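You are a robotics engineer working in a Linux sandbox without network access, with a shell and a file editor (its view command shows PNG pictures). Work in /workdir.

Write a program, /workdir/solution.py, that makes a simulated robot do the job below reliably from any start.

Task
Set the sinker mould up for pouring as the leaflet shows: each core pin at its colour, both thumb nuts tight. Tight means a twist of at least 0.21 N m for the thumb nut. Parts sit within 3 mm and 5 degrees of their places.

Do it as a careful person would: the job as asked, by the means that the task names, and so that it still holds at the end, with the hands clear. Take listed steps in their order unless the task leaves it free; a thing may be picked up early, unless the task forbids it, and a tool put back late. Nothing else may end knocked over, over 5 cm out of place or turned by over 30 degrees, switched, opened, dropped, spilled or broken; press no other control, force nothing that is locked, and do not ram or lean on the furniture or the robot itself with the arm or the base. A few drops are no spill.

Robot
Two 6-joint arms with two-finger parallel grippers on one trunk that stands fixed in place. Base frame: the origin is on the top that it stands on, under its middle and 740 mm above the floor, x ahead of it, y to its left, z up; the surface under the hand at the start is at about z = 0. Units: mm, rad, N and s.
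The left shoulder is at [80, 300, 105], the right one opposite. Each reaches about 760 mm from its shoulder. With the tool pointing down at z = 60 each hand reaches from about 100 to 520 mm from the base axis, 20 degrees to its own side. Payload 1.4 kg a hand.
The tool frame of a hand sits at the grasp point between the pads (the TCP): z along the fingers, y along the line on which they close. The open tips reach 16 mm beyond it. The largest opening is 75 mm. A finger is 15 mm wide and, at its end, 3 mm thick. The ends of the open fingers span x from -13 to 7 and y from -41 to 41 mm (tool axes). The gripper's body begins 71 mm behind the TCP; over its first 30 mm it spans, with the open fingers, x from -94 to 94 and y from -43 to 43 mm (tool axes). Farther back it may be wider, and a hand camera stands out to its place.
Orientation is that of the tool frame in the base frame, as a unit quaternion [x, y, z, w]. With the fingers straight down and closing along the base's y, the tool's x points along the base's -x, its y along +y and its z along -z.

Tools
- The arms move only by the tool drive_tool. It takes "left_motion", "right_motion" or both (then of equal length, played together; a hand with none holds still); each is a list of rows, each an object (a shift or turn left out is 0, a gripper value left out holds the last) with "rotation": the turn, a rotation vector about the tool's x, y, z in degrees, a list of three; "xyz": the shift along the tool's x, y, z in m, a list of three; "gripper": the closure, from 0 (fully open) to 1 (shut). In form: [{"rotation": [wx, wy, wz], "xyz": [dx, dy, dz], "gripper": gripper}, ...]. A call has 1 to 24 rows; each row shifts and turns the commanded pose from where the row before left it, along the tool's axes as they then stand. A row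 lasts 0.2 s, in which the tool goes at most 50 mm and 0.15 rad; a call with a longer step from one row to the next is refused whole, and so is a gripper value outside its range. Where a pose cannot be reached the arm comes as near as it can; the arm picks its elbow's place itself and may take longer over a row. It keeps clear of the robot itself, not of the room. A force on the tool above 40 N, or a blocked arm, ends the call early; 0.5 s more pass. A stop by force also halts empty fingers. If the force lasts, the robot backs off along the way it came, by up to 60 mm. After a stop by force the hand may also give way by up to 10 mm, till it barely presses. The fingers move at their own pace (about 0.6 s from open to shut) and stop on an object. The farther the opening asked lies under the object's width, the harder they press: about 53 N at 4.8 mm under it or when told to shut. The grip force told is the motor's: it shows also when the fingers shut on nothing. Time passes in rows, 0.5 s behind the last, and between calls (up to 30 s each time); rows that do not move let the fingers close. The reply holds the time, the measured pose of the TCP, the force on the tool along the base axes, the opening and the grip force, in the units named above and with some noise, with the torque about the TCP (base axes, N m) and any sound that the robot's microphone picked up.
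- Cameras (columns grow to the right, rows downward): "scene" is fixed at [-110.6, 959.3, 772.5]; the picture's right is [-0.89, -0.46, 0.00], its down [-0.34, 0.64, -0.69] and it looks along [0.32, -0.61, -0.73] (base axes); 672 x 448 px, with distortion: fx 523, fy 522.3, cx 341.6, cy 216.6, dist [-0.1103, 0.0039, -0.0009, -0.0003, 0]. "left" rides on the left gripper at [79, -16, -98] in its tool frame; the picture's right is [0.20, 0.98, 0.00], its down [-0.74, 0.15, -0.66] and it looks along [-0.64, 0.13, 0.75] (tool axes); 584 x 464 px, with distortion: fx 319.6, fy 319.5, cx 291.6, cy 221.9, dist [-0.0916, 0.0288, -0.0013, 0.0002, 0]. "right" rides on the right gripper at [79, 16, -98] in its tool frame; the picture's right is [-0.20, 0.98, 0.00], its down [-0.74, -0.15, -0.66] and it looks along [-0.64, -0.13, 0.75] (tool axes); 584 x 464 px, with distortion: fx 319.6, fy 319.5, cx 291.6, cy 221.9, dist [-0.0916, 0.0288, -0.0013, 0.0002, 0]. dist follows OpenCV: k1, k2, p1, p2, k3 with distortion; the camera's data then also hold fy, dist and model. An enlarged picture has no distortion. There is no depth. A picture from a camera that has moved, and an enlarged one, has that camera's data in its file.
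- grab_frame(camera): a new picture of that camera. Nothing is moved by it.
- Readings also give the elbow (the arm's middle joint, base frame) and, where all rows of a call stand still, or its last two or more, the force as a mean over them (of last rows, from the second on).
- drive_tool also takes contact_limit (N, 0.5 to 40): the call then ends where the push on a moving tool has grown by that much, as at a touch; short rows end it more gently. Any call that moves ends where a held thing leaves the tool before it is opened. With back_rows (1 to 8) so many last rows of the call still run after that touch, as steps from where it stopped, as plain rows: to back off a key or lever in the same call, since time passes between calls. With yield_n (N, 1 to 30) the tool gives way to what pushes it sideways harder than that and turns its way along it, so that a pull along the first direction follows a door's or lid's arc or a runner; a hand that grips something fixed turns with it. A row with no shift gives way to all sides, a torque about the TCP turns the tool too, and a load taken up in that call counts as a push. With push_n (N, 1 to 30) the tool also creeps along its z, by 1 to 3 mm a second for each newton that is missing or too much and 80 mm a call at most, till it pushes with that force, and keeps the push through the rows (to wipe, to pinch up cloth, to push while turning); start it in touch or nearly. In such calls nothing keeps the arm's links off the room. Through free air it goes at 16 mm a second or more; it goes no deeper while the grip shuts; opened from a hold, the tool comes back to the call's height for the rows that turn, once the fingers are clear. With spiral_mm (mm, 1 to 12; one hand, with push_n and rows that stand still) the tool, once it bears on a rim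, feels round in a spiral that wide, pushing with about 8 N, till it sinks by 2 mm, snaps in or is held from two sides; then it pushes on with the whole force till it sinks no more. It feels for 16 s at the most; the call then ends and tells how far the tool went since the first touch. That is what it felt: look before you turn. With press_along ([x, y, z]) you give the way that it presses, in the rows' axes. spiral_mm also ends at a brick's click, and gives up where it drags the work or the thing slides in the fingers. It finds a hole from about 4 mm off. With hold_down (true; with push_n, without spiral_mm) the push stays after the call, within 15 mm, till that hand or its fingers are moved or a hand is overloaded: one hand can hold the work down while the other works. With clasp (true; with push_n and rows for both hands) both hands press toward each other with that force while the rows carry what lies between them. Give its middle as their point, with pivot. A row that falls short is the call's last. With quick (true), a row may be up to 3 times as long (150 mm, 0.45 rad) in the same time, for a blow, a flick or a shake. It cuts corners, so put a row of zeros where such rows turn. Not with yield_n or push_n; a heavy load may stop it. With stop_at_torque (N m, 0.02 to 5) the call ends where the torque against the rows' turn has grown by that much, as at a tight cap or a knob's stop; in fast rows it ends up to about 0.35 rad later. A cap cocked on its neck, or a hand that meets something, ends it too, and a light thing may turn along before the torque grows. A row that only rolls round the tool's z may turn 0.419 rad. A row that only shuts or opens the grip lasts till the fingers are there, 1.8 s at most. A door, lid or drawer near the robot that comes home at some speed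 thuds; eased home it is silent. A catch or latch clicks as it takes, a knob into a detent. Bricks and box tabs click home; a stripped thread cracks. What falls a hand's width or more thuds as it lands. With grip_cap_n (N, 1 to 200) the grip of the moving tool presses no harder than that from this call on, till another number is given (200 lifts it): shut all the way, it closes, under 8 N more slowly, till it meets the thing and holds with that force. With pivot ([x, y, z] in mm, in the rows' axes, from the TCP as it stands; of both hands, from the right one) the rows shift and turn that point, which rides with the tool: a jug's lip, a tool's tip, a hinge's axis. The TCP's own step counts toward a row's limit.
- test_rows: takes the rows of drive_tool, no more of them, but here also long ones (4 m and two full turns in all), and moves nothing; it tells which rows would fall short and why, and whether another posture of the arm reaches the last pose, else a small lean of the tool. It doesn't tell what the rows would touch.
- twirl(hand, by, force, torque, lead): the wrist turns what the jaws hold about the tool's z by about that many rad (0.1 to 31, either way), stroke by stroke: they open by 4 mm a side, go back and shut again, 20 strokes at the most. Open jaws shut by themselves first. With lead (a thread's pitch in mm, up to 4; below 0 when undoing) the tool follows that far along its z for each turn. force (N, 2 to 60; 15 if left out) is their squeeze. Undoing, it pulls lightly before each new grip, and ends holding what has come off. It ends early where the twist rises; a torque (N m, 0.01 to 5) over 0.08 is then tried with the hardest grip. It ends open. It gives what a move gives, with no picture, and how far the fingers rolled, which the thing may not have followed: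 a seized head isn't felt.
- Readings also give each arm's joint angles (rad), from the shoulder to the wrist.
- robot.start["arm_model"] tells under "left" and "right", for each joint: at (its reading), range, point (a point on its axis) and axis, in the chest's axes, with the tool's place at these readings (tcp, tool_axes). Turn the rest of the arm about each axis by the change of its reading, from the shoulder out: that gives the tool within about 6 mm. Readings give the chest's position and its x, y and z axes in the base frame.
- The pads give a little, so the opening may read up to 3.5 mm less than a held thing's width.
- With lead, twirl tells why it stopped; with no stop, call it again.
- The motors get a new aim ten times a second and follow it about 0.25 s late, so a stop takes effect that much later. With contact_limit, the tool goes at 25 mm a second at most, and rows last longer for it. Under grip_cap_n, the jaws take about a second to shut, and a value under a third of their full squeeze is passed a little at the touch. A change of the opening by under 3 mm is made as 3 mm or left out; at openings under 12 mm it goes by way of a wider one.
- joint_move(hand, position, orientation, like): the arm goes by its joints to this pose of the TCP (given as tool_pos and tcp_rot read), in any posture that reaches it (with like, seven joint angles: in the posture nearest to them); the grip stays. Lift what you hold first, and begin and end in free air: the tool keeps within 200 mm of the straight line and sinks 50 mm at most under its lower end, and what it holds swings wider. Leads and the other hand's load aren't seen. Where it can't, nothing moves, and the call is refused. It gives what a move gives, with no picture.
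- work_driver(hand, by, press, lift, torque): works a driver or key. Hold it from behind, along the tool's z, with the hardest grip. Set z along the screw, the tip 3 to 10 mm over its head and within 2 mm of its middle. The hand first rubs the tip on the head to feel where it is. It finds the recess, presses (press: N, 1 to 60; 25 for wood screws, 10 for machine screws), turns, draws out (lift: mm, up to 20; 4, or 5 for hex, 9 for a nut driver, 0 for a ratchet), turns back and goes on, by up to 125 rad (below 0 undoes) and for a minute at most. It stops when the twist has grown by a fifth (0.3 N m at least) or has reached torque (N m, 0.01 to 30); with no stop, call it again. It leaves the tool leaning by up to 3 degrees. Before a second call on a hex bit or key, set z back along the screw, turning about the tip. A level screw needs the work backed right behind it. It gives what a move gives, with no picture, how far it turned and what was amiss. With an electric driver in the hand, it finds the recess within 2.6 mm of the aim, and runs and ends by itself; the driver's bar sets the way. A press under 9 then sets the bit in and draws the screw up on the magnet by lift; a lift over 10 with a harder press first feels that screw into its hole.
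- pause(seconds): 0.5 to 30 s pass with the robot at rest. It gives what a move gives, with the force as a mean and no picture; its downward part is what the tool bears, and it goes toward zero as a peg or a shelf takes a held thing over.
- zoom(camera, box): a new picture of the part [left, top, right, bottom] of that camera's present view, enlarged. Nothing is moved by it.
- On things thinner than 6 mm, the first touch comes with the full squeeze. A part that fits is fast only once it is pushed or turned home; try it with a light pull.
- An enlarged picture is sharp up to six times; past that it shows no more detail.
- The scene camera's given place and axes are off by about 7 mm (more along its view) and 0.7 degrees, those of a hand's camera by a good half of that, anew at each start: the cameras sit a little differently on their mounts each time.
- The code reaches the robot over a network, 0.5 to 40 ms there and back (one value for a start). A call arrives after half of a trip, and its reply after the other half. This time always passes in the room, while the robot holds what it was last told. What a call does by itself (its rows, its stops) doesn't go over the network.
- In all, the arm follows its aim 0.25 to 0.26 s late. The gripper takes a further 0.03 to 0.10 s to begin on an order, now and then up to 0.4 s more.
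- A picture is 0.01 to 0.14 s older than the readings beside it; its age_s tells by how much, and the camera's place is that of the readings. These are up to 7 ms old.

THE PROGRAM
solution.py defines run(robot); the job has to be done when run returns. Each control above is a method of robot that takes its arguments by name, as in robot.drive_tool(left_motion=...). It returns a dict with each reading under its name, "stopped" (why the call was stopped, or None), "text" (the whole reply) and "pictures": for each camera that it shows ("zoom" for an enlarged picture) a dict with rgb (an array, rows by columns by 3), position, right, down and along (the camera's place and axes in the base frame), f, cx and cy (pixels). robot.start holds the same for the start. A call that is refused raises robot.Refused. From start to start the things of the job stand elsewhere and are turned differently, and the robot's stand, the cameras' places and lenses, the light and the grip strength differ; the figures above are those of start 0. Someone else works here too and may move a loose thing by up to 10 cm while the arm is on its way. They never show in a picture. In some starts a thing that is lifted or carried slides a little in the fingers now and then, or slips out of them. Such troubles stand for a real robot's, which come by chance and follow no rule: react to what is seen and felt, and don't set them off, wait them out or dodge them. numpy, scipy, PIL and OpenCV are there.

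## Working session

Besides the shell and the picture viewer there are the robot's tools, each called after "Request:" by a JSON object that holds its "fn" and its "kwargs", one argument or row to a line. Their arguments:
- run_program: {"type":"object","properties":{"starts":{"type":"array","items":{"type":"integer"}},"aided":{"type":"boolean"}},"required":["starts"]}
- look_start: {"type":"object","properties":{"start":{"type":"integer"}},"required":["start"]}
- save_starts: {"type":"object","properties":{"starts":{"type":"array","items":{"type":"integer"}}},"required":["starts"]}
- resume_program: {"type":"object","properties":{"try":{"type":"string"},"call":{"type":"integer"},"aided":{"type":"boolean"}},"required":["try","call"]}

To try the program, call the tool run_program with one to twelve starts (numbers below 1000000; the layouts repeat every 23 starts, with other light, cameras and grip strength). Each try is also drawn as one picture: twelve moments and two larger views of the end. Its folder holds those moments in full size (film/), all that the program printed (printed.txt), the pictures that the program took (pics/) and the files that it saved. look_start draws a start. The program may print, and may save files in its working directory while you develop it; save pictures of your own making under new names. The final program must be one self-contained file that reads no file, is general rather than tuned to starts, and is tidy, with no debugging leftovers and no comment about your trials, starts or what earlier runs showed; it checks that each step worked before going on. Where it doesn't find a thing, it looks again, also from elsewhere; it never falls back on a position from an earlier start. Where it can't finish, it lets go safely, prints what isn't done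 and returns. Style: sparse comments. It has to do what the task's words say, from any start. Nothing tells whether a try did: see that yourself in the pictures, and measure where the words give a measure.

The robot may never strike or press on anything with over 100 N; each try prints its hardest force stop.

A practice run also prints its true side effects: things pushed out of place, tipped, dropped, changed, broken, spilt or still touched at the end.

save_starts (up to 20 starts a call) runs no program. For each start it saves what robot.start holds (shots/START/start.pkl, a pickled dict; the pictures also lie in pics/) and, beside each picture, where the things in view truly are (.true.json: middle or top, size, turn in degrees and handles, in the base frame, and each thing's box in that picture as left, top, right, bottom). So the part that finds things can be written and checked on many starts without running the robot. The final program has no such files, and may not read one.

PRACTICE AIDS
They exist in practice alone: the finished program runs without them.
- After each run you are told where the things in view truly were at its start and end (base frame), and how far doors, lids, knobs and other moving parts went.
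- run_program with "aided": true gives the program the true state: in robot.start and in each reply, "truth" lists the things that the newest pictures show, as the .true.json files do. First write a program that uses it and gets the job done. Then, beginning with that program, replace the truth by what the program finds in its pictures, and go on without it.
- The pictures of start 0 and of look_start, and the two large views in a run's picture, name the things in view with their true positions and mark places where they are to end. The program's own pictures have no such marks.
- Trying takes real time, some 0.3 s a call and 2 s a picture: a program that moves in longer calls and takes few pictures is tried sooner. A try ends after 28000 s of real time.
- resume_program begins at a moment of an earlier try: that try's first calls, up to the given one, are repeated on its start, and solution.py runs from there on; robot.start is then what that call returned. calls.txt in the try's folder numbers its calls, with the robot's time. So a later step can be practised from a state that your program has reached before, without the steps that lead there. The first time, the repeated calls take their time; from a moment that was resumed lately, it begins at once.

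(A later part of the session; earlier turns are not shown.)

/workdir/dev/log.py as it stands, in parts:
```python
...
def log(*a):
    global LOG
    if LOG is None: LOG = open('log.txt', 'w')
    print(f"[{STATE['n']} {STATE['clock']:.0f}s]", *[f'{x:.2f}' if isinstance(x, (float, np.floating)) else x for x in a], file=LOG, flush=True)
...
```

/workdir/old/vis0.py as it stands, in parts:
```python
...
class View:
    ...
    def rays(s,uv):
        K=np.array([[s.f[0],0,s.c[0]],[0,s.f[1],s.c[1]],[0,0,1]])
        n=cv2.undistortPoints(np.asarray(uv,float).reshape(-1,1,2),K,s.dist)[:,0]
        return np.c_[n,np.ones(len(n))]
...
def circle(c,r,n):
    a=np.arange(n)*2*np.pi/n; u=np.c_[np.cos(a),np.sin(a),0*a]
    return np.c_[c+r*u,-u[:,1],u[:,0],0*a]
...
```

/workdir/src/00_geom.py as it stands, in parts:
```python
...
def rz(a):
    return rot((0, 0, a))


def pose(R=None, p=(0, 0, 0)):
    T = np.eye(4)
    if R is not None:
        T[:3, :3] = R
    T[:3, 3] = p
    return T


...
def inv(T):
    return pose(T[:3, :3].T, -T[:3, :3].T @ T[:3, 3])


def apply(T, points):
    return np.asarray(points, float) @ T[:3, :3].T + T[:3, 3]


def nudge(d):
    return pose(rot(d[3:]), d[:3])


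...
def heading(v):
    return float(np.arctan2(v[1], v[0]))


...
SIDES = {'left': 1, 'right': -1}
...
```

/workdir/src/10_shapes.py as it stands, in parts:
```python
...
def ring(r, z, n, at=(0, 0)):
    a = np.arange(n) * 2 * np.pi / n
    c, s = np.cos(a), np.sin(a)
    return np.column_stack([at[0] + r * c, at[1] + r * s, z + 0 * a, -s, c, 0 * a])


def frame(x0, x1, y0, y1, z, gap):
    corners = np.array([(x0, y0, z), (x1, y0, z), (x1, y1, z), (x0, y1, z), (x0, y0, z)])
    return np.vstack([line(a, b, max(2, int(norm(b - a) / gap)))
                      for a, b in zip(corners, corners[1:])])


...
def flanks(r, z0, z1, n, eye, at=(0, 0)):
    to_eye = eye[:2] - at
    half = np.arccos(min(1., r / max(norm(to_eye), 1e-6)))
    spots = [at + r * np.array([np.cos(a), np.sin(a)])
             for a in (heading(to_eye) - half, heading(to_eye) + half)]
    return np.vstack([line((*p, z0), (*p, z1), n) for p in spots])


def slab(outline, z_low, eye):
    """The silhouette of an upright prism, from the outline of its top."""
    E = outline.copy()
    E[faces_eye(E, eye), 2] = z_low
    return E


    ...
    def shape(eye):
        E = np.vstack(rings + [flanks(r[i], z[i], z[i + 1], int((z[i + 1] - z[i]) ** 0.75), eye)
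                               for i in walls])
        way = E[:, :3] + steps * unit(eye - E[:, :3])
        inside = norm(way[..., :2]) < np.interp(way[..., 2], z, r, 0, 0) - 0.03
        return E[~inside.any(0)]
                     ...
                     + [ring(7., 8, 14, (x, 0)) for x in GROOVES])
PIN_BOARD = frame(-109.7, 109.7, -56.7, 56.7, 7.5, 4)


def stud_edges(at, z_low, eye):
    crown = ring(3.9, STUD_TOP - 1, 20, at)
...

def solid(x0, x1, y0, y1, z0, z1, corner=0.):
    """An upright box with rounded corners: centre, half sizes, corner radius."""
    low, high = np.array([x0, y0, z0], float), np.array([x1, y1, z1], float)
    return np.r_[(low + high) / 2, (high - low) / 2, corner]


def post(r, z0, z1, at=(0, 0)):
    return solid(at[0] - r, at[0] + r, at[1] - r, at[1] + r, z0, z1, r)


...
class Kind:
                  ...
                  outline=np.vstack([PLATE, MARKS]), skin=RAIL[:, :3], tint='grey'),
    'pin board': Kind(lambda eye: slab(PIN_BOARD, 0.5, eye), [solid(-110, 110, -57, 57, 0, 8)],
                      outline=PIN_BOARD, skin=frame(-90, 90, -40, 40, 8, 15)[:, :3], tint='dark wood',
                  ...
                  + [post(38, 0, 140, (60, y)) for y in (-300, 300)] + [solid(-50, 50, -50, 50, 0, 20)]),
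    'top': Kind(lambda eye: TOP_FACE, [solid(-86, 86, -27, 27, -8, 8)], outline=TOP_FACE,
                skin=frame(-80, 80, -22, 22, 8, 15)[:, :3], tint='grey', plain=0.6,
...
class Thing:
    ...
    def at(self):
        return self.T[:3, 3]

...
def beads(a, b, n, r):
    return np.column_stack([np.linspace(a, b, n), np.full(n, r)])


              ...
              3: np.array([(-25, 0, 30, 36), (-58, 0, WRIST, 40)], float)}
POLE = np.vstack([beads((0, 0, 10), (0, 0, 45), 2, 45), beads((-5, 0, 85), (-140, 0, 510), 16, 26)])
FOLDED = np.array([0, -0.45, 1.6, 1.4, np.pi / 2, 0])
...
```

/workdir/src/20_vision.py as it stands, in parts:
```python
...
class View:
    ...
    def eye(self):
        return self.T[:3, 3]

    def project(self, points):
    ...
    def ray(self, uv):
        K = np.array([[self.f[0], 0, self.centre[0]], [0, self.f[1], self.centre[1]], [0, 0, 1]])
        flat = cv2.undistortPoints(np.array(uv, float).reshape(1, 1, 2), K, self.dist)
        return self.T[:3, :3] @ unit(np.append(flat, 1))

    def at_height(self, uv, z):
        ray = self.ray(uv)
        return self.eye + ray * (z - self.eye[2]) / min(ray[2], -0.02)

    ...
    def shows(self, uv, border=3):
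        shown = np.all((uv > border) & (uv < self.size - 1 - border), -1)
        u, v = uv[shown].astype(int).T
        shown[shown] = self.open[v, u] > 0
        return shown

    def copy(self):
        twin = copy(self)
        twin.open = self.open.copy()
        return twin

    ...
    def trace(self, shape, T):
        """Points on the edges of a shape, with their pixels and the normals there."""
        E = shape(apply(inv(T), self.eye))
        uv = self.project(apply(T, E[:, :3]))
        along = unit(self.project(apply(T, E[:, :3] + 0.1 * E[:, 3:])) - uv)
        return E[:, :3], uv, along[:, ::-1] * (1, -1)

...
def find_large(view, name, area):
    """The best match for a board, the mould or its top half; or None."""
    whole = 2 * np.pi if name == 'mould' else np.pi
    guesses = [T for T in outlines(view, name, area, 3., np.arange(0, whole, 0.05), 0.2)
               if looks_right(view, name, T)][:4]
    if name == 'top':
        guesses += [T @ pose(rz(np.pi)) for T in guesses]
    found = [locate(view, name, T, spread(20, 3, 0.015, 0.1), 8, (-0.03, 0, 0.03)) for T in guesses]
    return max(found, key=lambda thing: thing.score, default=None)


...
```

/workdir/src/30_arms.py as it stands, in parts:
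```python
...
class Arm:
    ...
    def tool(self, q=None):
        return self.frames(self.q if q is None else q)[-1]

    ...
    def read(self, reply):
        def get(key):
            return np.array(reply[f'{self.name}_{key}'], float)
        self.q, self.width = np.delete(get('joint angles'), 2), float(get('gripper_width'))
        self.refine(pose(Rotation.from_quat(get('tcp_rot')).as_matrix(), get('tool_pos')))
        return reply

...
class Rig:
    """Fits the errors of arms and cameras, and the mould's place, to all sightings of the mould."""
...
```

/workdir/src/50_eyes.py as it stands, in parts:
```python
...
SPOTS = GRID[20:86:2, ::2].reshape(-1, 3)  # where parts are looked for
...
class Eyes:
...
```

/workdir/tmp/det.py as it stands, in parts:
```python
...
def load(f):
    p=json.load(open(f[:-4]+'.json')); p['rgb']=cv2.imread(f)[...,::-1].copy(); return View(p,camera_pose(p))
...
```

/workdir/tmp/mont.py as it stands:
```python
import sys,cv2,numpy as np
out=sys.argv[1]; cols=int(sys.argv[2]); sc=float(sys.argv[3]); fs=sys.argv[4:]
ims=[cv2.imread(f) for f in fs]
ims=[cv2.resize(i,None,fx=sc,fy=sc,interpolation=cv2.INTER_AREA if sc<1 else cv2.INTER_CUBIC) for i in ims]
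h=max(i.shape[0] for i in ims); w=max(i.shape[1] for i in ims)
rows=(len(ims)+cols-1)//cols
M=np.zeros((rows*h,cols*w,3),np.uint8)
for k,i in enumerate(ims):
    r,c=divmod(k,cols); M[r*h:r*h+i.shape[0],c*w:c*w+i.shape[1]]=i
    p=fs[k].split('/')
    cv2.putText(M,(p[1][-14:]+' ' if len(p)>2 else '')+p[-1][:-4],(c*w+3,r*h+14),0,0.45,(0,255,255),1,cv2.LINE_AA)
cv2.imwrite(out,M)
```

```bash
cd /workdir; cat runs/010_start3/log.txt | cut -c1-190; for s in 1 9 12; do echo; grep -v " go \|see_mould left 0" runs/010_start$s/log.txt | cut -c1-170; done; python tmp/mont.py tmp/m.png 2 1 runs/010_start{1,3,9,12}/map.png
```

```text
[2 5s] go left [260. 301. 271.] [-0.   -0.45  1.61  1.4   1.57 -0.  ] err [-1.9  1.1 -2.1]
[4 8s] go right [ 261. -301.  272.] [-0.   -0.45  1.61  1.4   1.57 -0.  ] err [-0.9 -1.  -2. ]
[6 8s] mould mould[332.6  11.3   0. ] z[0. 0. 1.] s0.00
[9 17s] go left [305.  54. 124.] [ 0.98  0.42  1.36  1.48  1.72 -1.31] err [ 0.5 -2.4  1.5]
[10 17s] see_mould left 0.75 [-6.12  2.01 -3.79  0.46  1.11 -0.35]
[11 17s] see_mould left 0.79 [-6.21  1.82 -4.31  0.37  1.36 -0.27]
[13 27s] go left [222.  91. 205.] [ 0.52 -0.64  2.24  0.89  1.19  1.7 ] err [-0.6  0.5 -3.1]
[14 27s] see_mould left 0.84 [ 8.53  2.25 -1.7  -0.62  0.28  0.17]
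[15 27s] see_mould left 0.87 [ 8.19  2.43 -2.01 -0.56  0.61  0.2 ]
[17 37s] go left [255. 102. 156.] [ 1.33 -0.35  2.31  0.73  2.31 -1.12] err [-0.1 -1.5  0.9]
[18 37s] see_mould left 0.79 [ 3.26 -1.39  1.39 -0.22 -0.04  0.44]
[19 37s] see_mould left 0.82 [ 3.35 -1.58  1.57 -0.24 -0.04  0.47]
[21 45s] go left [313.  36. 115.] [0.47 0.46 1.49 1.29 1.   0.96] err [ 2.3 -0.8  2.9]
[22 45s] see_mould left 0.75 [-1.24  1.59 -0.33 -0.29  0.59  0.18]
[23 45s] see_mould left 0.78 [-1.07  1.73  0.24 -0.05  0.07  0.17]
[25 53s] go left [305.  57. 116.] [ 0.98  0.41  1.4   1.48  1.72 -1.32] err [-3.1  4.4 -3.7]
[26 53s] see_mould left 0.77 [-0.71  0.49  0.25  0.2  -0.02 -0.27]
[27 53s] see_mould left 0.78 [-0.73  0.32  0.09  0.17  0.07 -0.23]
[29 61s] go left [314.  36. 112.] [0.47 0.46 1.49 1.28 0.99 0.96] err [ 2.6 -1.   0.9]
[30 61s] see_mould left 0.76 [ 0.61  0.32 -0.09 -0.1  -0.03  0.13]
[31 61s] see_mould left 0.78 [ 0.64  0.48 -0.02 -0.    0.    0.15]
[33 68s] go left [140.  85. 208.] [ 1.65 -0.12  1.72  1.49  2.18 -0.09] err [-0.1  2.3  1. ]
[34 68s] see_mould left 0.80 [-1.83 -1.45 -0.22 -0.12  0.05 -0.26]
[35 68s] see_mould left 0.84 [-1.34 -1.76 -0.11 -0.17 -0.04 -0.19]
[35 68s] err [-0.2   0.46 -0.29 -0.91  0.45 -0.27 -0.32 -0.12 -1.79  0.31 -0.62  0.02  1.81 -1.58 -6.93 -0.24  0.07  0.05] 
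 sd [0.72 0.18 0.28 0.27 0.1  0.36 2.9  2.88 1.29 0.12 0.14 0.49 0.8  0.37 0.59 0.07 0.23 0.26]
[36 70s] go right [ 239. -396.  277.] [-0.49 -0.44  1.58  1.41  1.57  0.01] err [2.2 0.8 3.2]
[37 75s] go left [ 90. 136. 255.] [ 0.98 -0.64  1.8   1.47  1.36  0.8 ] err [ 0.8 -1.4  1.9]
[48 90s] go right [ 166. -469.  271.] [-1.01 -0.46  1.62  1.39  1.57 -0.01] err [-2.6  0.4 -2.4]
[63 110s] go left [130.  81. 275.] [ 1.17 -0.48  1.66  1.49  1.71  1.82] err [ 1.5 -1.2  2. ]
[73 123s] go left [196. 270. 119.] [ 0.22 -0.52  2.21  1.47  1.82  1.58] err [-0.8  0.3 -2.1]
[95 123s] stand[0. 0. 0.] z[0. 0. 1.] s0.00
[95 123s] mould[336.9  11.8   0. ] z[0. 0. 1.] s0.00
[95 123s] pin board[347.4 197.2  13.6] z[ 0.01 -0.01  1.  ] s0.87
[95 123s] dowel[396.7  18.3  13.9] z[ 0.   -0.01  1.  ] s0.72
[95 123s] spacer[ 261.  -509.7    4.9] z[ 0.   -0.01  1.  ] s0.51
[95 123s] dowel[553.8 280.   13.9] z[-0.   -0.01  1.  ] s0.78
[95 123s] spacer[496.2  71.5   4.9] z[0.   0.01 1.  ] s0.83
[95 123s] nut[ 416.1 -211.3    7.4] z[0. 0. 1.] s0.75
[95 123s] spacer[454.2  14.2   4.7] z[0.01 0.   1.  ] s0.81
[95 123s] blue[111.4  31.4   6.6] z[-0.05 -0.99  0.1 ] s0.76
[95 123s] red[1169.8  -89.8    6.4] z[ 0.9  -0.41  0.18] s0.71
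[95 123s] yellow[829.3  16.7   6.1] z[ 0.03  1.   -0.01] s0.67
[95 123s] top[338.1 314.8   8.7] z[-0. -0.  1.] s0.84
[95 123s] nut[420.1 -88.4   7.4] z[ 0. -0.  1.] s0.78
[95 123s] dowel[ 330.9 -373.9    5. ] z[-0.03  1.   -0.01] s0.69
[95 123s] real 213.32 cpu 74.87

[40 91s] mould mould[284.7 266.4   0. ] z[0. 0. 1.] s0.00
[41 91s] see_mould scene 0.73 [ 6.95 -7.76 12.43 -0.41 -0.44 -0.05]
[68 145s] err [-0.12  0.01  0.04 -1.85  0.96  5.01 -0.48  1.29 -0.81 -0.09 -0.54  0.01  0.71  4.02  2.6  -0.49  0.15 -0.09] 
 sd [0.66 0.16 0.25 0.26 0.07 0.35 2.76 2.72 1.24 0.09 0.1  0.49 0.73 0.54 0.8  0.07 0.23 0.26]
[132 210s] stand[0. 0. 0.] z[0. 0. 1.] s0.00
[132 210s] mould[287.7 259.8   0. ] z[0. 0. 1.] s0.00
[132 210s] pin board[327.2 450.7  -2.2] z[-0.01 -0.01  1.  ] s0.74
[132 210s] yellow[249.3 587.4   6.4] z[-0.71 -0.68  0.16] s0.66
[132 210s] top[398.8 139.1   7. ] z[ 0.   -0.01  1.  ] s0.85
[132 210s] nut[286.9 106.    7.4] z[-0. -0.  1.] s0.77
[132 210s] spacer[ 272.8 -120.9    5. ] z[-0.  0.  1.] s0.55
[132 210s] spacer[389.4 306.7   5. ] z[0. 0. 1.] s0.88
[132 210s] blue[253.3 451.1   6.6] z[ 0.99 -0.06  0.15] s0.74
[132 210s] dowel[228.1 349.4  14.2] z[0.   0.01 1.  ] s0.67
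[132 210s] red[250.5 411.4   4.1] z[ 0.99 -0.06  0.15] s0.59
[132 210s] spacer[163.6 219.9   4.3] z[-0.01 -0.    1.  ] s0.74
[132 210s] dowel[120.8 481.4  13.8] z[-0. -0.  1.] s0.73
[132 210s] nut[190.9  37.6   7.5] z[-0. -0.  1.] s0.77
[132 210s] dowel[ 371.9 -118.4    5. ] z[-0.43  0.9   0.  ] s0.64
[132 210s] real 299.73 cpu 109.07

[10 17s] mould mould[274.6 153.2   0. ] z[0. 0. 1.] s0.00
[33 55s] err [-0.53 -0.06  0.24 -1.48 -1.49 -0.2  -0.52 -0.61 -2.06  0.41 -0.71  0.06 -0.68  0.34 -5.25  0.05  0.22  0.22] 
 sd [0.66 0.17 0.31 0.32 0.08 0.35 2.93 2.88 1.54 0.09 0.11 0.49 0.78 0.58 0.72 0.06 0.22 0.25]
[85 103s] stand[0. 0. 0.] z[0. 0. 1.] s0.00
[85 103s] mould[285.4 157.4   0. ] z[0. 0. 1.] s0.00
[85 103s] nut[141.9  79.4   7.1] z[ 0.   -0.01  1.  ] s0.69
[85 103s] top[402.9 133.    7.9] z[-0.  0.  1.] s0.85
[85 103s] pin board[311.7 354.5  -4.1] z[-0.02  0.05  1.  ] s0.91
[85 103s] red[223.2 270.2   6.4] z[-0.91 -0.42 -0.01] s0.76
[85 103s] dowel[424.6 256.3  13.9] z[-0.   -0.01  1.  ] s0.83
[85 103s] yellow[ 334.4 -160.     6.5] z[-0.39 -0.91  0.13] s0.46
[85 103s] spacer[ 51.3 -78.3   4.7] z[-0. -0.  1.] s0.75
[85 103s] spacer[434.2  -5.8   4.9] z[0. 0. 1.] s0.81
[85 103s] nut[242.4 -19.    7.3] z[ 0. -0.  1.] s0.64
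[85 103s] dowel[284.4 468.8  13.9] z[ 0. -0.  1.] s0.75
[85 103s] dowel[132.5 405.3   5. ] z[-0.33  0.94 -0.  ] s0.69
[85 103s] blue[576.7 884.5   6.2] z[-0.63 -0.78 -0.  ] s0.48
[85 103s] real 185.25 cpu 65.59

[6 8s] mould mould[227.  421.2   0. ] z[0. 0. 1.] s0.00
[32 59s] err [-0.05 -0.02 -0.31  0.64 -0.22  1.49 -0.28  0.83 -3.   -0.19 -0.55  0.01  0.91 -2.57  1.31 -0.31  0.18  0.08] 
 sd [0.66 0.14 0.23 0.23 0.06 0.35 2.92 2.89 1.18 0.08 0.08 0.49 0.76 0.51 0.79 0.06 0.22 0.25]
[88 96s] stand[0. 0. 0.] z[0. 0. 1.] s0.00
[88 96s] mould[228.7 410.5   0. ] z[0. 0. 1.] s0.00
[88 96s] dowel[392.  473.9  14. ] z[ 0.   -0.01  1.  ] s0.78
[88 96s] spacer[400.  542.3   4.9] z[0.01 0.   1.  ] s0.86
[88 96s] pin board[252.8 598.5   1.8] z[0. 0. 1.] s0.88
[88 96s] spacer[ 151.6 -119.9    4.9] z[-0.   -0.01  1.  ] s0.51
[88 96s] blue[  3.1 490.    6.8] z[-0.17  0.98 -0.04] s0.73
[88 96s] yellow[152.8 688.4   6.6] z[-0.59  0.81  0.04] s0.68
[88 96s] dowel[250.8 316.    5. ] z[ 1.   -0.   -0.01] s0.64
[88 96s] nut[342.2 211.3   7. ] z[-0.01 -0.01  1.  ] s0.75
[88 96s] red[142.  476.6   6.5] z[0.72 0.67 0.17] s0.69
[88 96s] top[329.4 404.7   8. ] z[-0. -0.  1.] s0.82
[88 96s] dowel[214.3 311.1  14. ] z[0.01 0.01 1.  ] s0.74
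[88 96s] spacer[242.9 216.7   4.9] z[ 0. -0.  1.] s0.88
[88 96s] nut[250.6 283.4   7.4] z[0. 0. 1.] s0.73
[88 96s] real 192.62 cpu 67.71
```

View /workdir/tmp/m.png

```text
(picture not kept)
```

```bash
cd /workdir; cat > tmp/off.py <<'E'
import glob,json,pickle,sys,time
for f in sorted(glob.glob('/workdir/src/*.py')): exec(compile(open(f).read(),f,'exec'))
np.set_printoptions(precision=2,suppress=True,linewidth=190)
def pic(f):
    p=json.load(open(f[:-4]+'.json')); p['rgb']=cv2.imread(f)[...,::-1].copy(); return p
class Run:
    def __init__(s,d):
        s.d=d; s.L=pickle.load(open(d+'/log.pkl','rb')); s.pics={p['n']:p for p in s.L['pics']}
        fs=sorted(f for f in glob.glob(d+'/pics/*.png') if '/000_' not in f); fs.sort(key=lambda f:int(f.split('/')[-1].split('_')[0]))
        s.files=dict(zip(sorted(s.pics),fs))
        first=next(c[3] for c in s.L['calls'] if 'left_tool_pos' in c[3])
        class R: start=dict(first,pictures={c:pic(f'{d}/pics/000_{c}.png') for c in('scene','left','right')}); Refused=KeyError
        if 'start' in s.L: R.start.update(s.L['start'])
        s.robot=R(); s.rig=Rig(s.robot); s.eyes=Eyes(s.robot,s.rig); s.rig.errors[:]=s.L['errors']; s.rig.first=s.L['first']; s.rig.cov=s.L['cov']
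        s.things=[Thing(n,T,sc,None,p) for n,T,sc,p in s.L['things']]
    def view(s,n):
        p=s.pics[n]; s.rig.errors[:]=p['errors']
        for k,a in s.rig.arms.items(): a.q=p['q'][k]; a.width=p['width'][k]
        if p['camera'] in SIDES:
            a=s.rig.arms[p['camera']]; a.mount=inv(a.tool())@p['T']@inv(nudge(a.error[12:]))
        v=s.eyes.view(p['camera'],pic(s.files[n])); v.wood=p['wood']; v.n=n; return v
    def seeing(s,P,least=0):
        out=[]
        for n,p in s.pics.items():
            j=json.load(open(s.files[n][:-4]+'.json')); c=apply(inv(p['T']),P); uv=c[:2]/c[2]*j['f']+[j['cx'],j['cy']]
            if c[2]>0 and 60<uv[0]<520 and 60<uv[1]<400 and j['f']/c[2]>least: out.append((n,round(j['f']/c[2],1)))
        return out
def draw(v,shape,T,col=(0,255,0),im=None):
    im=v.rgb.copy() if im is None else im
    _,uv,_=v.trace(shape,T)
    for p,sh in zip(uv,v.shows(uv)):
        if abs(p).max()<5000: cv2.circle(im,tuple((p*8).round().astype(int)),8,col if sh else (255,0,255),-1,cv2.LINE_AA,3)
    return im
def save(ims,cols=3,sc=1,f='/workdir/tmp/m.png'):
    ims=[cv2.resize(i,None,fx=sc,fy=sc,interpolation=cv2.INTER_AREA) for i in ims]
    h=max(i.shape[0] for i in ims); w=max(i.shape[1] for i in ims); M=np.zeros((-(-len(ims)//cols)*h,min(cols,len(ims))*w,3),np.uint8)
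    for k,i in enumerate(ims): M[k//cols*h:k//cols*h+i.shape[0],k%cols*w:k%cols*w+i.shape[1]]=i
    cv2.imwrite(f,M[...,::-1])
E
cat > tmp/t.py <<'E'
from off import *
ims=[]
r=Run('runs/010_start12')
for P,k in (((230,110,60),2),((70,300,30),2),((250,598,10),2)):
    s=r.seeing(P); print(s); s=sorted([x for x in s if x[1]<2.6],key=lambda x:-x[1])[:k]
    for n,_ in s:
        v=r.view(n); im=v.rgb.copy(); e=cv2.Canny(v.open*255,50,100)>0; im[e]=(0,255,255); ims.append(im)
save(ims,3,.8)
E
PYTHONPATH=tmp python tmp/t.py
```

```text
Traceback (most recent call last):
  File "/workdir/tmp/t.py", line 1, in <module>
    from off import *
  File "/workdir/tmp/off.py", line 2, in <module>
    for f in sorted(glob.glob('/workdir/src/*.py')): exec(compile(open(f).read(),f,'exec'))
                                                     ~~~~^^^^^^^^^^^^^^^^^^^^^^^^^^^^^^^^^^
  File "/workdir/src/00_geom.py", line 11, in <module>
    import cv2
ModuleNotFoundError: No module named 'cv2'
```

View /workdir/tmp/m.png

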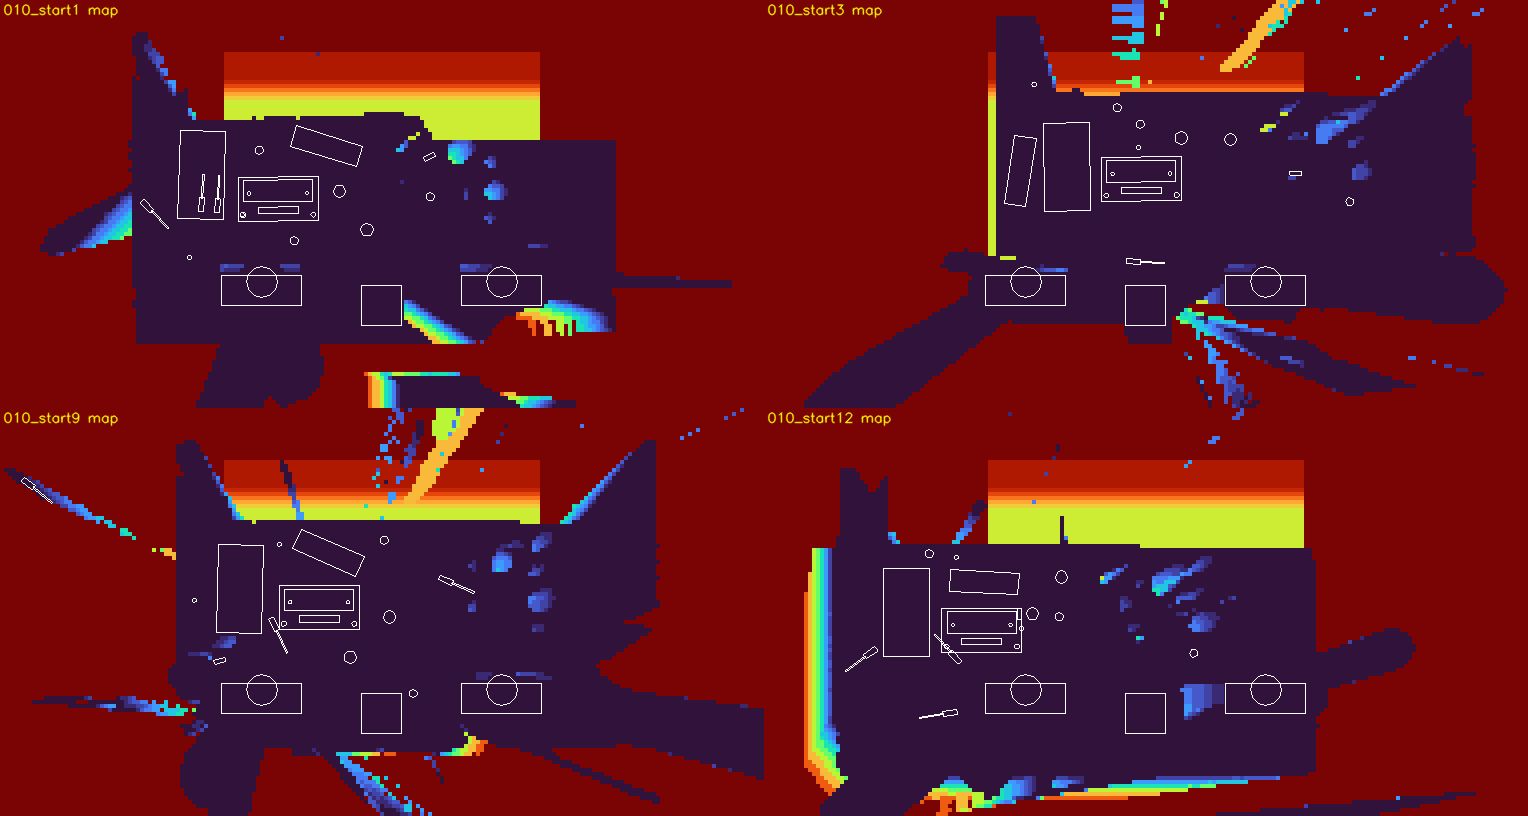

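```bash
cd /workdir; rm -f tmp/m.png; python tmp/t.py
```

```text
[(5, np.float64(0.4)), (7, np.float64(0.4)), (40, np.float64(1.5)), (43, np.float64(0.4)), (48, np.float64(1.4)), (64, np.float64(1.3)), (67, np.float64(2.5)), (74, np.float64(0.4)), (88, np.float64(1.5))]
[(5, np.float64(0.5)), (7, np.float64(0.5)), (13, np.float64(1.2)), (16, np.float64(1.6)), (40, np.float64(1.8)), (43, np.float64(0.5)), (44, np.float64(1.6)), (54, np.float64(0.8)), (57, np.float64(1.6)), (64, np.float64(0.9)), (65, np.float64(1.6)), (72, np.float64(1.6)), (74, np.float64(0.5)), (76, np.float64(1.8))]
[(5, np.float64(0.5)), (7, np.float64(0.6)), (9, np.float64(1.0)), (13, np.float64(1.4)), (16, np.float64(0.7)), (20, np.float64(0.9)), (23, np.float64(1.2)), (26, np.float64(0.9)), (31, np.float64(1.2)), (34, np.float64(0.8)), (37, np.float64(1.9)), (43, np.float64(0.6)), (47, np.float64(1.7)), (64, np.float64(0.7)), (71, np.float64(1.2)), (73, np.float64(1.2)), (74, np.float64(0.6)), (82, np.float64(1.9))]
```

View /workdir/tmp/m.png

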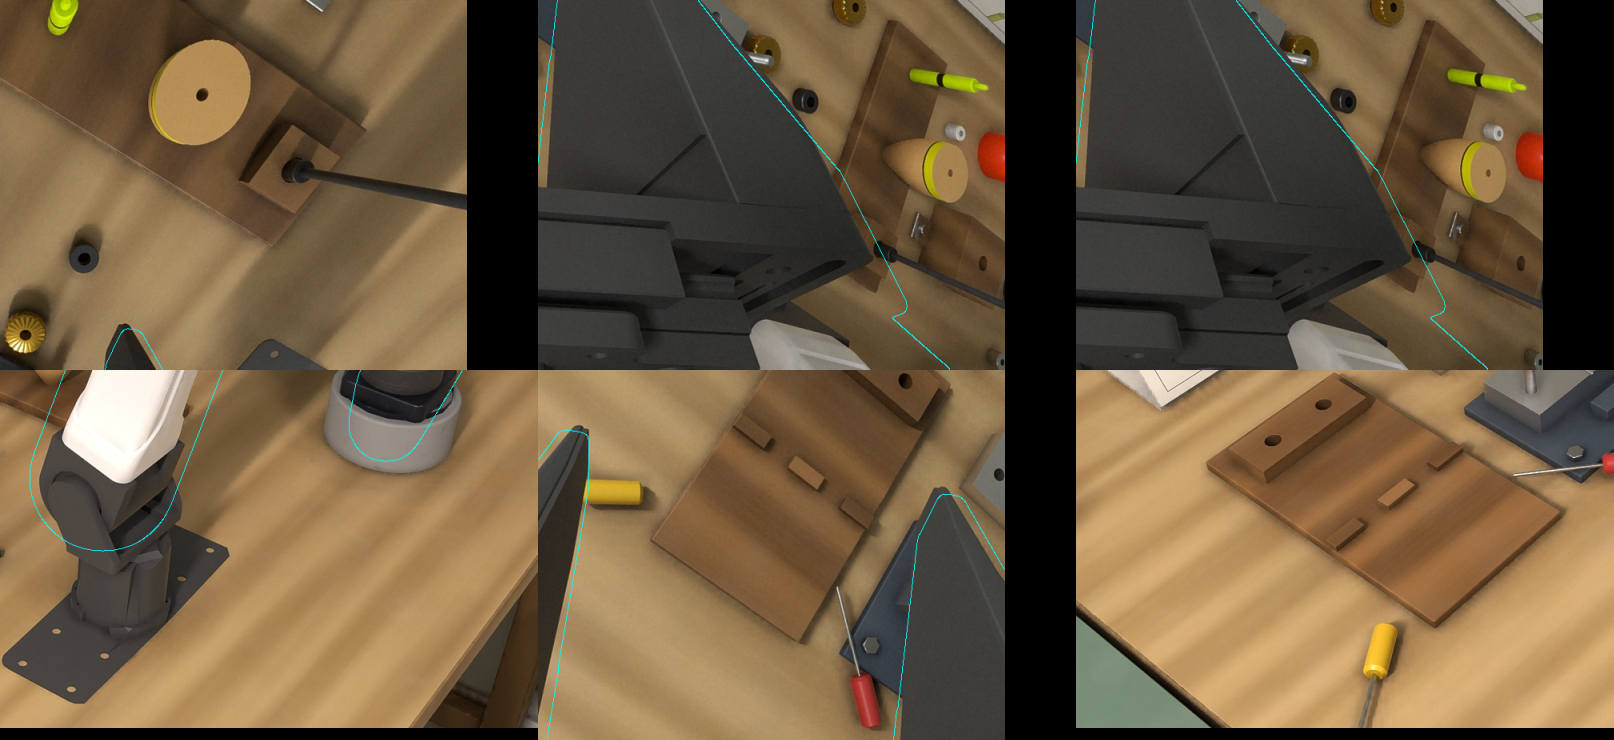

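```bash
cd /workdir; cat > tmp/t.py <<'E'
from off import *
r=Run('runs/010_start12')
def tri(a,ua,b,ub):
    ra,rb=a.ray(ua),b.ray(ub); t=np.linalg.lstsq(np.c_[ra,-rb],b.eye-a.eye,rcond=None)[0]; return (a.eye+t[0]*ra+b.eye+t[1]*rb)/2
def px(x,y,c,rw): return ((x-538*c)/.8,(y-371*rw)/.8)
B=[t for t in r.things if t.name=='pin board'][0]; print(B.T)
F=pose(rz(heading(B.T[:,0]*np.sign(B.T[0,0]))),B.at*(1,1,0))
h=r.view(37); s=r.view(82)
for name,a,b in [('corner',(652,540),(1437,622)),('corner2',(800,641),(1561,513)),('hole',(905,381),(1323,405)),('cleat m a',(788,466),(1386,504)),('cleat m b',(825,480),(1408,478)),('cleat l',(734,427),(1334,543)),('block',(919,419),(1367,400))]:
    print(name,apply(inv(F),tri(h,px(*a,1,1),s,px(*b,2,1))))
for name,b,z in [('corner',(1207,464),8),('hole2',(1272,440),20),('blk',(1229,447),20),('blk',(1265,472),20),('blk',(1332,378),20),('cl r',(1428,462),13),('cl r',(1463,449),13)]:
    print(name,apply(inv(F),s.at_height(px(*b,2,1),z)))
v=r.view(76)
for b in [(2,660),(80,704),(231,550)]: print('plate',v.at_height(px(*b,0,1),2))
for b in [(325,435),(395,473),(455,445)]: print('pole',v.at_height(px(*b,0,1),0))
a=r.view(67); c=r.view(40)
for name,p,q in [('belly',(202,95),(956,173)),('stem foot',(298,170),(886,252)),('ant foot',(58,25),(913,75)),('corner',(273,246),(880,285))]: print(name,tri(a,px(*p,0,0),c,px(*q,1,0))-(254,110,0))
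for p,z in [((273,246),10),((366,129),10),((0,78),10),((166,0),10),((153,105),58),((250,80),58),((294,126),30),((295,213),30),((258,182),30),((336,152),30)]: print(p,a.at_height(px(*p,0,0),z)-(254,110,0))
for p,z in [((898,21),10),((946,64),10)]: print(p,c.at_height(px(*p,1,0),z)-(254,110,0))
E
python tmp/t.py; python - <<'E'
import json,glob
seen={}
for f in glob.glob('/workdir/shots/*/pics/*.true.json'):
    for t in json.load(open(f))['things']:
        if any(w in t['name'] for w in('stem','belly','antenna','board')): seen[t['name']]=t
for t in seen.values(): print({k:v for k,v in t.items() if k!='box'})
E
```

```text
[[  1.    -0.     0.   252.8 ]
 [  0.     1.     0.   598.53]
 [ -0.    -0.     1.     1.84]
 [  0.     0.     0.     1.  ]]
corner [-108.43   54.75    6.55]
corner2 [-106.03  -59.69    2.1 ]
hole [ 77.67 -21.45  22.12]
cleat m a [-21.9   13.12  17.97]
cleat m b [-12.24 -13.79  13.39]
cleat l [-23.19  55.9   19.94]
block [ 67.24 -48.45  12.59]
corner [107.66  55.64   8.  ]
hole2 [79.63 20.56 20.  ]
blk [97.22 42.46 20.  ]
blk [59.78 42.69 20.  ]
blk [ 94.9  -45.34  20.  ]
cl r [-12.7  -33.41  13.  ]
cl r [-22.51 -56.32  13.  ]
plate [ 89.4  396.75   2.  ]
plate [ 24.3  398.57   2.  ]
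plate [ 24.6  201.46   2.  ]
pole [37.87 27.58  0.  ]
pole [-28.96  39.94   0.  ]
pole [-50.74 -23.15   0.  ]
belly [-3.7  -0.78 57.5 ]
stem foot [-84.91  -1.99  26.38]
ant foot [76.16 -1.36  4.27]
corner [-105.32   35.22   44.23]
(273, 246) [-112.6    37.78   10.  ]
(366, 129) [-111.79  -40.9    10.  ]
(0, 78) [92.83 37.85 10.  ]
(166, 0) [ 29.93 -37.49  10.  ]
(153, 105) [14.66 14.08 58.  ]
(250, 80) [-20.44 -17.01  58.  ]
(294, 126) [-65.51 -17.94  30.  ]
(295, 213) [-99.25  17.42  30.  ]
(258, 182) [-68.33  14.21  30.  ]
(336, 152) [-95.36 -18.81  30.  ]
(898, 21) [105.99  46.85  10.  ]
(946, 64) [104.84 -29.38  10.  ]
{'name': 'lime antenna', 'centre': [382.0, 60.0, 38.0], 'size': [12.0, 11.0, 56.0], 'yaw': -90.0, 'tilt': 0, 'foot_top_z': [10.0, 66.0]}
{'name': 'balsa belly', 'centre': [302.0, 60.0, 34.0], 'size': [46.0, 44.0, 48.0], 'yaw': -90.0, 'tilt': 0, 'foot_top_z': [10.0, 58.0]}
{'name': 'peg board', 'centre': [254.0, 110.0, 17.0], 'size': [80.0, 225.0, 34.0], 'yaw': -90.0, 'tilt': 0, 'foot_top_z': [0.0, 34.0]}
{'name': 'float stem', 'centre': [272.0, -290.0, 86.0], 'size': [12.0, 12.0, 152.0], 'yaw': -90.0, 'tilt': 0, 'foot_top_z': [10.0, 162.0]}
{'name': 'pin board', 'centre': [323.0, 447.0, 10.0], 'size': [114.0, 220.0, 20.0], 'yaw': -92.0, 'tilt': 0, 'foot_top_z': [0.0, 20.0]}
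```

```bash
cd /workdir; python - <<'E'
s=open('src/10_shapes.py').read()
s=s.replace("PIN_BOARD = frame(-109.7, 109.7, -56.7, 56.7, 7.5, 4)\n","""PIN_BOARD = frame(-109.7, 109.7, -56.7, 56.7, 7.5, 4)
DOWEL_RACK = np.vstack([frame(60, 96, -44, 44, 20, 8)] + [ring(5.5, 20, 16, (78, y)) for y in (-22, 22)])
PEG_BOARD = frame(-112.2, 112.2, -39.7, 39.7, 9.5, 5)
""")
s=s.replace('''def solid(x0''','''def pin_board(eye):
    return np.vstack([slab(PIN_BOARD, 0.5, eye), DOWEL_RACK])


def peg_board(eye):
    """The board of the float kit beside the mould, with its stem, belly and antenna."""
    return np.vstack([slab(PEG_BOARD, 0.5, eye), flanks(2.5, 45, 160, 18, eye, (-82, 0)),
                      ring(22.7, 58, 24, (-2, 0)), flanks(5, 12, 55, 8, eye, (78, 0))])


def solid(x0''')
a=s.index("    'pin board': Kind("); b=s.index("    'top': Kind(")
s=s[:a]+'''    'pin board': Kind(pin_board,
                      [solid(-110, 110, -57, 57, 0, 8), solid(60, 96, -44, 44, 0, 20)]
                      + [solid(-23, -12, y - 13, y + 13, 0, 13) for y in (-44, 0, 44)],
                      outline=PIN_BOARD, skin=frame(-90, 90, -40, 40, 8, 15)[:, :3], tint='dark wood',
                      plain=0.6),
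    'peg board': Kind(peg_board,
                      [solid(-113, 113, -40, 40, 0, 10), solid(-100, -64, -18, 18, 0, 34),
                       post(12, 0, 165, (-82, 0)), post(26, 0, 60, (-2, 0)), post(10, 0, 68, (78, 0))],
                      outline=PEG_BOARD, skin=frame(-100, 100, -30, 30, 10, 15)[:, :3], tint='dark wood',
                      plain=0.6),
    'stand': Kind(None, [solid(24, 96, y - 100, y + 100, 0, 4) for y in (-300, 300)]
                  + [post(36, 0, 140, (60, y)) for y in (-300, 300)] + [post(51, 0, 45)]),
'''+s[b:]
s=s.replace("POLE = np.vstack([beads((0, 0, 10), (0, 0, 45), 2, 45), beads((-5, 0, 85), (-140, 0, 510), 16, 26)])","POLE = np.vstack([(0, 0, 50, 45), beads((-5, 0, 85), (-140, 0, 510), 16, 26)])")
open('src/10_shapes.py','w').write(s)
s=open('src/20_vision.py').read()
s=s.replace("    if name == 'top':\n        guesses +=","    if name != 'mould':\n        guesses +=")
open('src/20_vision.py','w').write(s)
E
cat > tmp/t.py <<'E'
from off import *
ims=[]
for s in (1,3,9,12):
    r=Run(f'runs/010_start{s}')
    W=[n for n in r.pics if r.files[n].endswith('left.png')]
    M=np.percentile([cv2.imread(r.files[n])[...,2] for n in W],75,axis=0).astype(np.float32)
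    v=r.view(W[-1]); a=r.rig.arms['left']; v.T=inv(a.tool())@v.T
    big=cv2.resize(M,None,fx=8,fy=8,interpolation=cv2.INTER_CUBIC); rays=[]
    for sd in(-1,1):
        c=(v.project([1,sd*39,8])*8).astype(int); w=big[c[1]-200:c[1]+200,c[0]-150:c[0]+150]; th=(np.percentile(w,5)+np.percentile(w,70))/2
        ys,xs=np.nonzero(w<th); top=ys<ys.min()+16; uv=(np.array([xs[top].mean()+c[0]-150,ys.min()+c[1]-200])+.5)/8-.5; rays.append(v.ray(uv))
    P=[v.eye+d*(sd*38.7-v.eye[1])/d[1] for d,sd in zip(rays,(-1,1))]
    t=np.linalg.lstsq(np.c_[-rays[0],rays[1]],[0,77.4,0],rcond=None)[0]
    print(s,a.width,'tips',P,'mid',v.eye+(t[0]*rays[0]+t[1]*rays[1])/2, t[1]*rays[1]-t[0]*rays[0])
    for n in sorted(r.pics):
        if 'zoom' in r.files[n]: continue
        v=r.view(n)
        if s==1 and n<40 and v.camera!='right':
            t=find_large(v,'mould',SPOTS); print('  m',n,v.camera,t and (t.at.round(),round(t.score,2)),v.wood)
            if n in(5,6,11,19): ims.append(v.rgb)
        elif n>35:
            t=find_large(v,'peg board',SPOTS); print('  peg',n,v.camera,t and (t.at.round(),round(heading(t.T[:,0]),2),round(t.score,2)))
save(ims,3,.7)
E
python tmp/t.py | sed 's/array//g;s/np.float64//g'
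```

```text
1 75.0 tips [([  9.45, -38.7 ,   9.27]), ([ 5.24, 38.7 , 16.73])] mid [ 6.58 -1.11 14.29] [ 0.19 77.4   0.11]
  m 5 scene (([602., 105.,  -1.]), (0.43)) [ 0.18 -0.4   4.54]
  m 6 left (([551.,  76.,   5.]), (0.34)) [ 0.21 -0.42  4.65]
  m 9 scene (([543., 870.,  -0.]), (0.36)) [ 0.18 -0.4   4.52]
  m 10 left (([ 570., -404.,    4.]), (0.42)) [ 0.21 -0.44  4.62]
  m 14 scene (([604., 119.,  -2.]), (0.42)) [ 0.18 -0.4   4.54]
  m 15 left (([563.,  71.,  -1.]), (0.33)) [ 0.22 -0.46  4.6 ]
  m 20 scene (([ 567., -139.,    3.]), (0.4)) [ 0.18 -0.4   4.54]
  m 21 left (([503., -60.,   2.]), (0.3)) [ 0.22 -0.46  4.62]
  m 26 scene (([551., 145.,  -7.]), (0.42)) [ 0.18 -0.4   4.54]
  m 27 left (([458., -46.,  -0.]), (0.42)) [ 0.22 -0.46  4.6 ]
  m 32 scene (([101., 297.,  -1.]), (0.41)) [ 0.18 -0.4   4.53]
  m 33 left (([ 579., -174.,   -2.]), (0.31)) [ 0.22 -0.46  4.62]
  m 37 scene (([601., 106.,  -0.]), (0.42)) [ 0.18 -0.4   4.54]
  m 38 left (([556.,  26.,   2.]), (0.37)) [ 0.22 -0.45  4.6 ]
  peg 39 right None
  peg 42 scene (([327., 471.,  -3.]), 3.11, (0.49))
  peg 45 left (([323., 413.,   6.]), 2.95, (0.37))
  peg 49 left (([360., 438.,  -7.]), 3.08, (0.43))
  peg 54 left None
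  peg 57 left None
  peg 61 left None
  peg 64 left None
  peg 67 left (([330., 418.,   5.]), 3.1, (0.57))
  peg 72 left None
  peg 82 scene None
  peg 101 left None
  peg 112 left None
  peg 117 scene None
3 75.0 tips [([  9.04, -38.7 ,  10.29]), ([ 6.65, 38.7 , 13.62])] mid [ 7.39 -0.48 12.63] [-0.11 77.4  -0.07]
  peg 38 left None
  peg 49 scene None
  peg 64 left (([275., 246.,   1.]), -1.58, (0.41))
  peg 74 left None
  peg 79 scene None
9 75.0 tips [([  9.65, -38.7 ,   8.58]), ([ 5.5 , 38.7 , 14.49])] mid [ 6.72 -0.83 12.85] [-0.22 77.4  -0.14]
  peg 36 left None
  peg 44 scene (([311., 322.,  -2.]), 0.03, (0.5))
  peg 55 left None
  peg 69 left None
  peg 78 scene (([310., 322.,  -1.]), 0.02, (0.44))
12 75.0 tips [([  8.69, -38.7 ,  10.86]), ([ 5.47, 38.7 , 15.57])] mid [ 6.47 -0.71 14.13] [-0.04 77.4  -0.03]
  peg 43 scene None
  peg 54 left (([254., 578.,  -2.]), -3.14, (0.5))
  peg 64 left None
  peg 74 scene None
```

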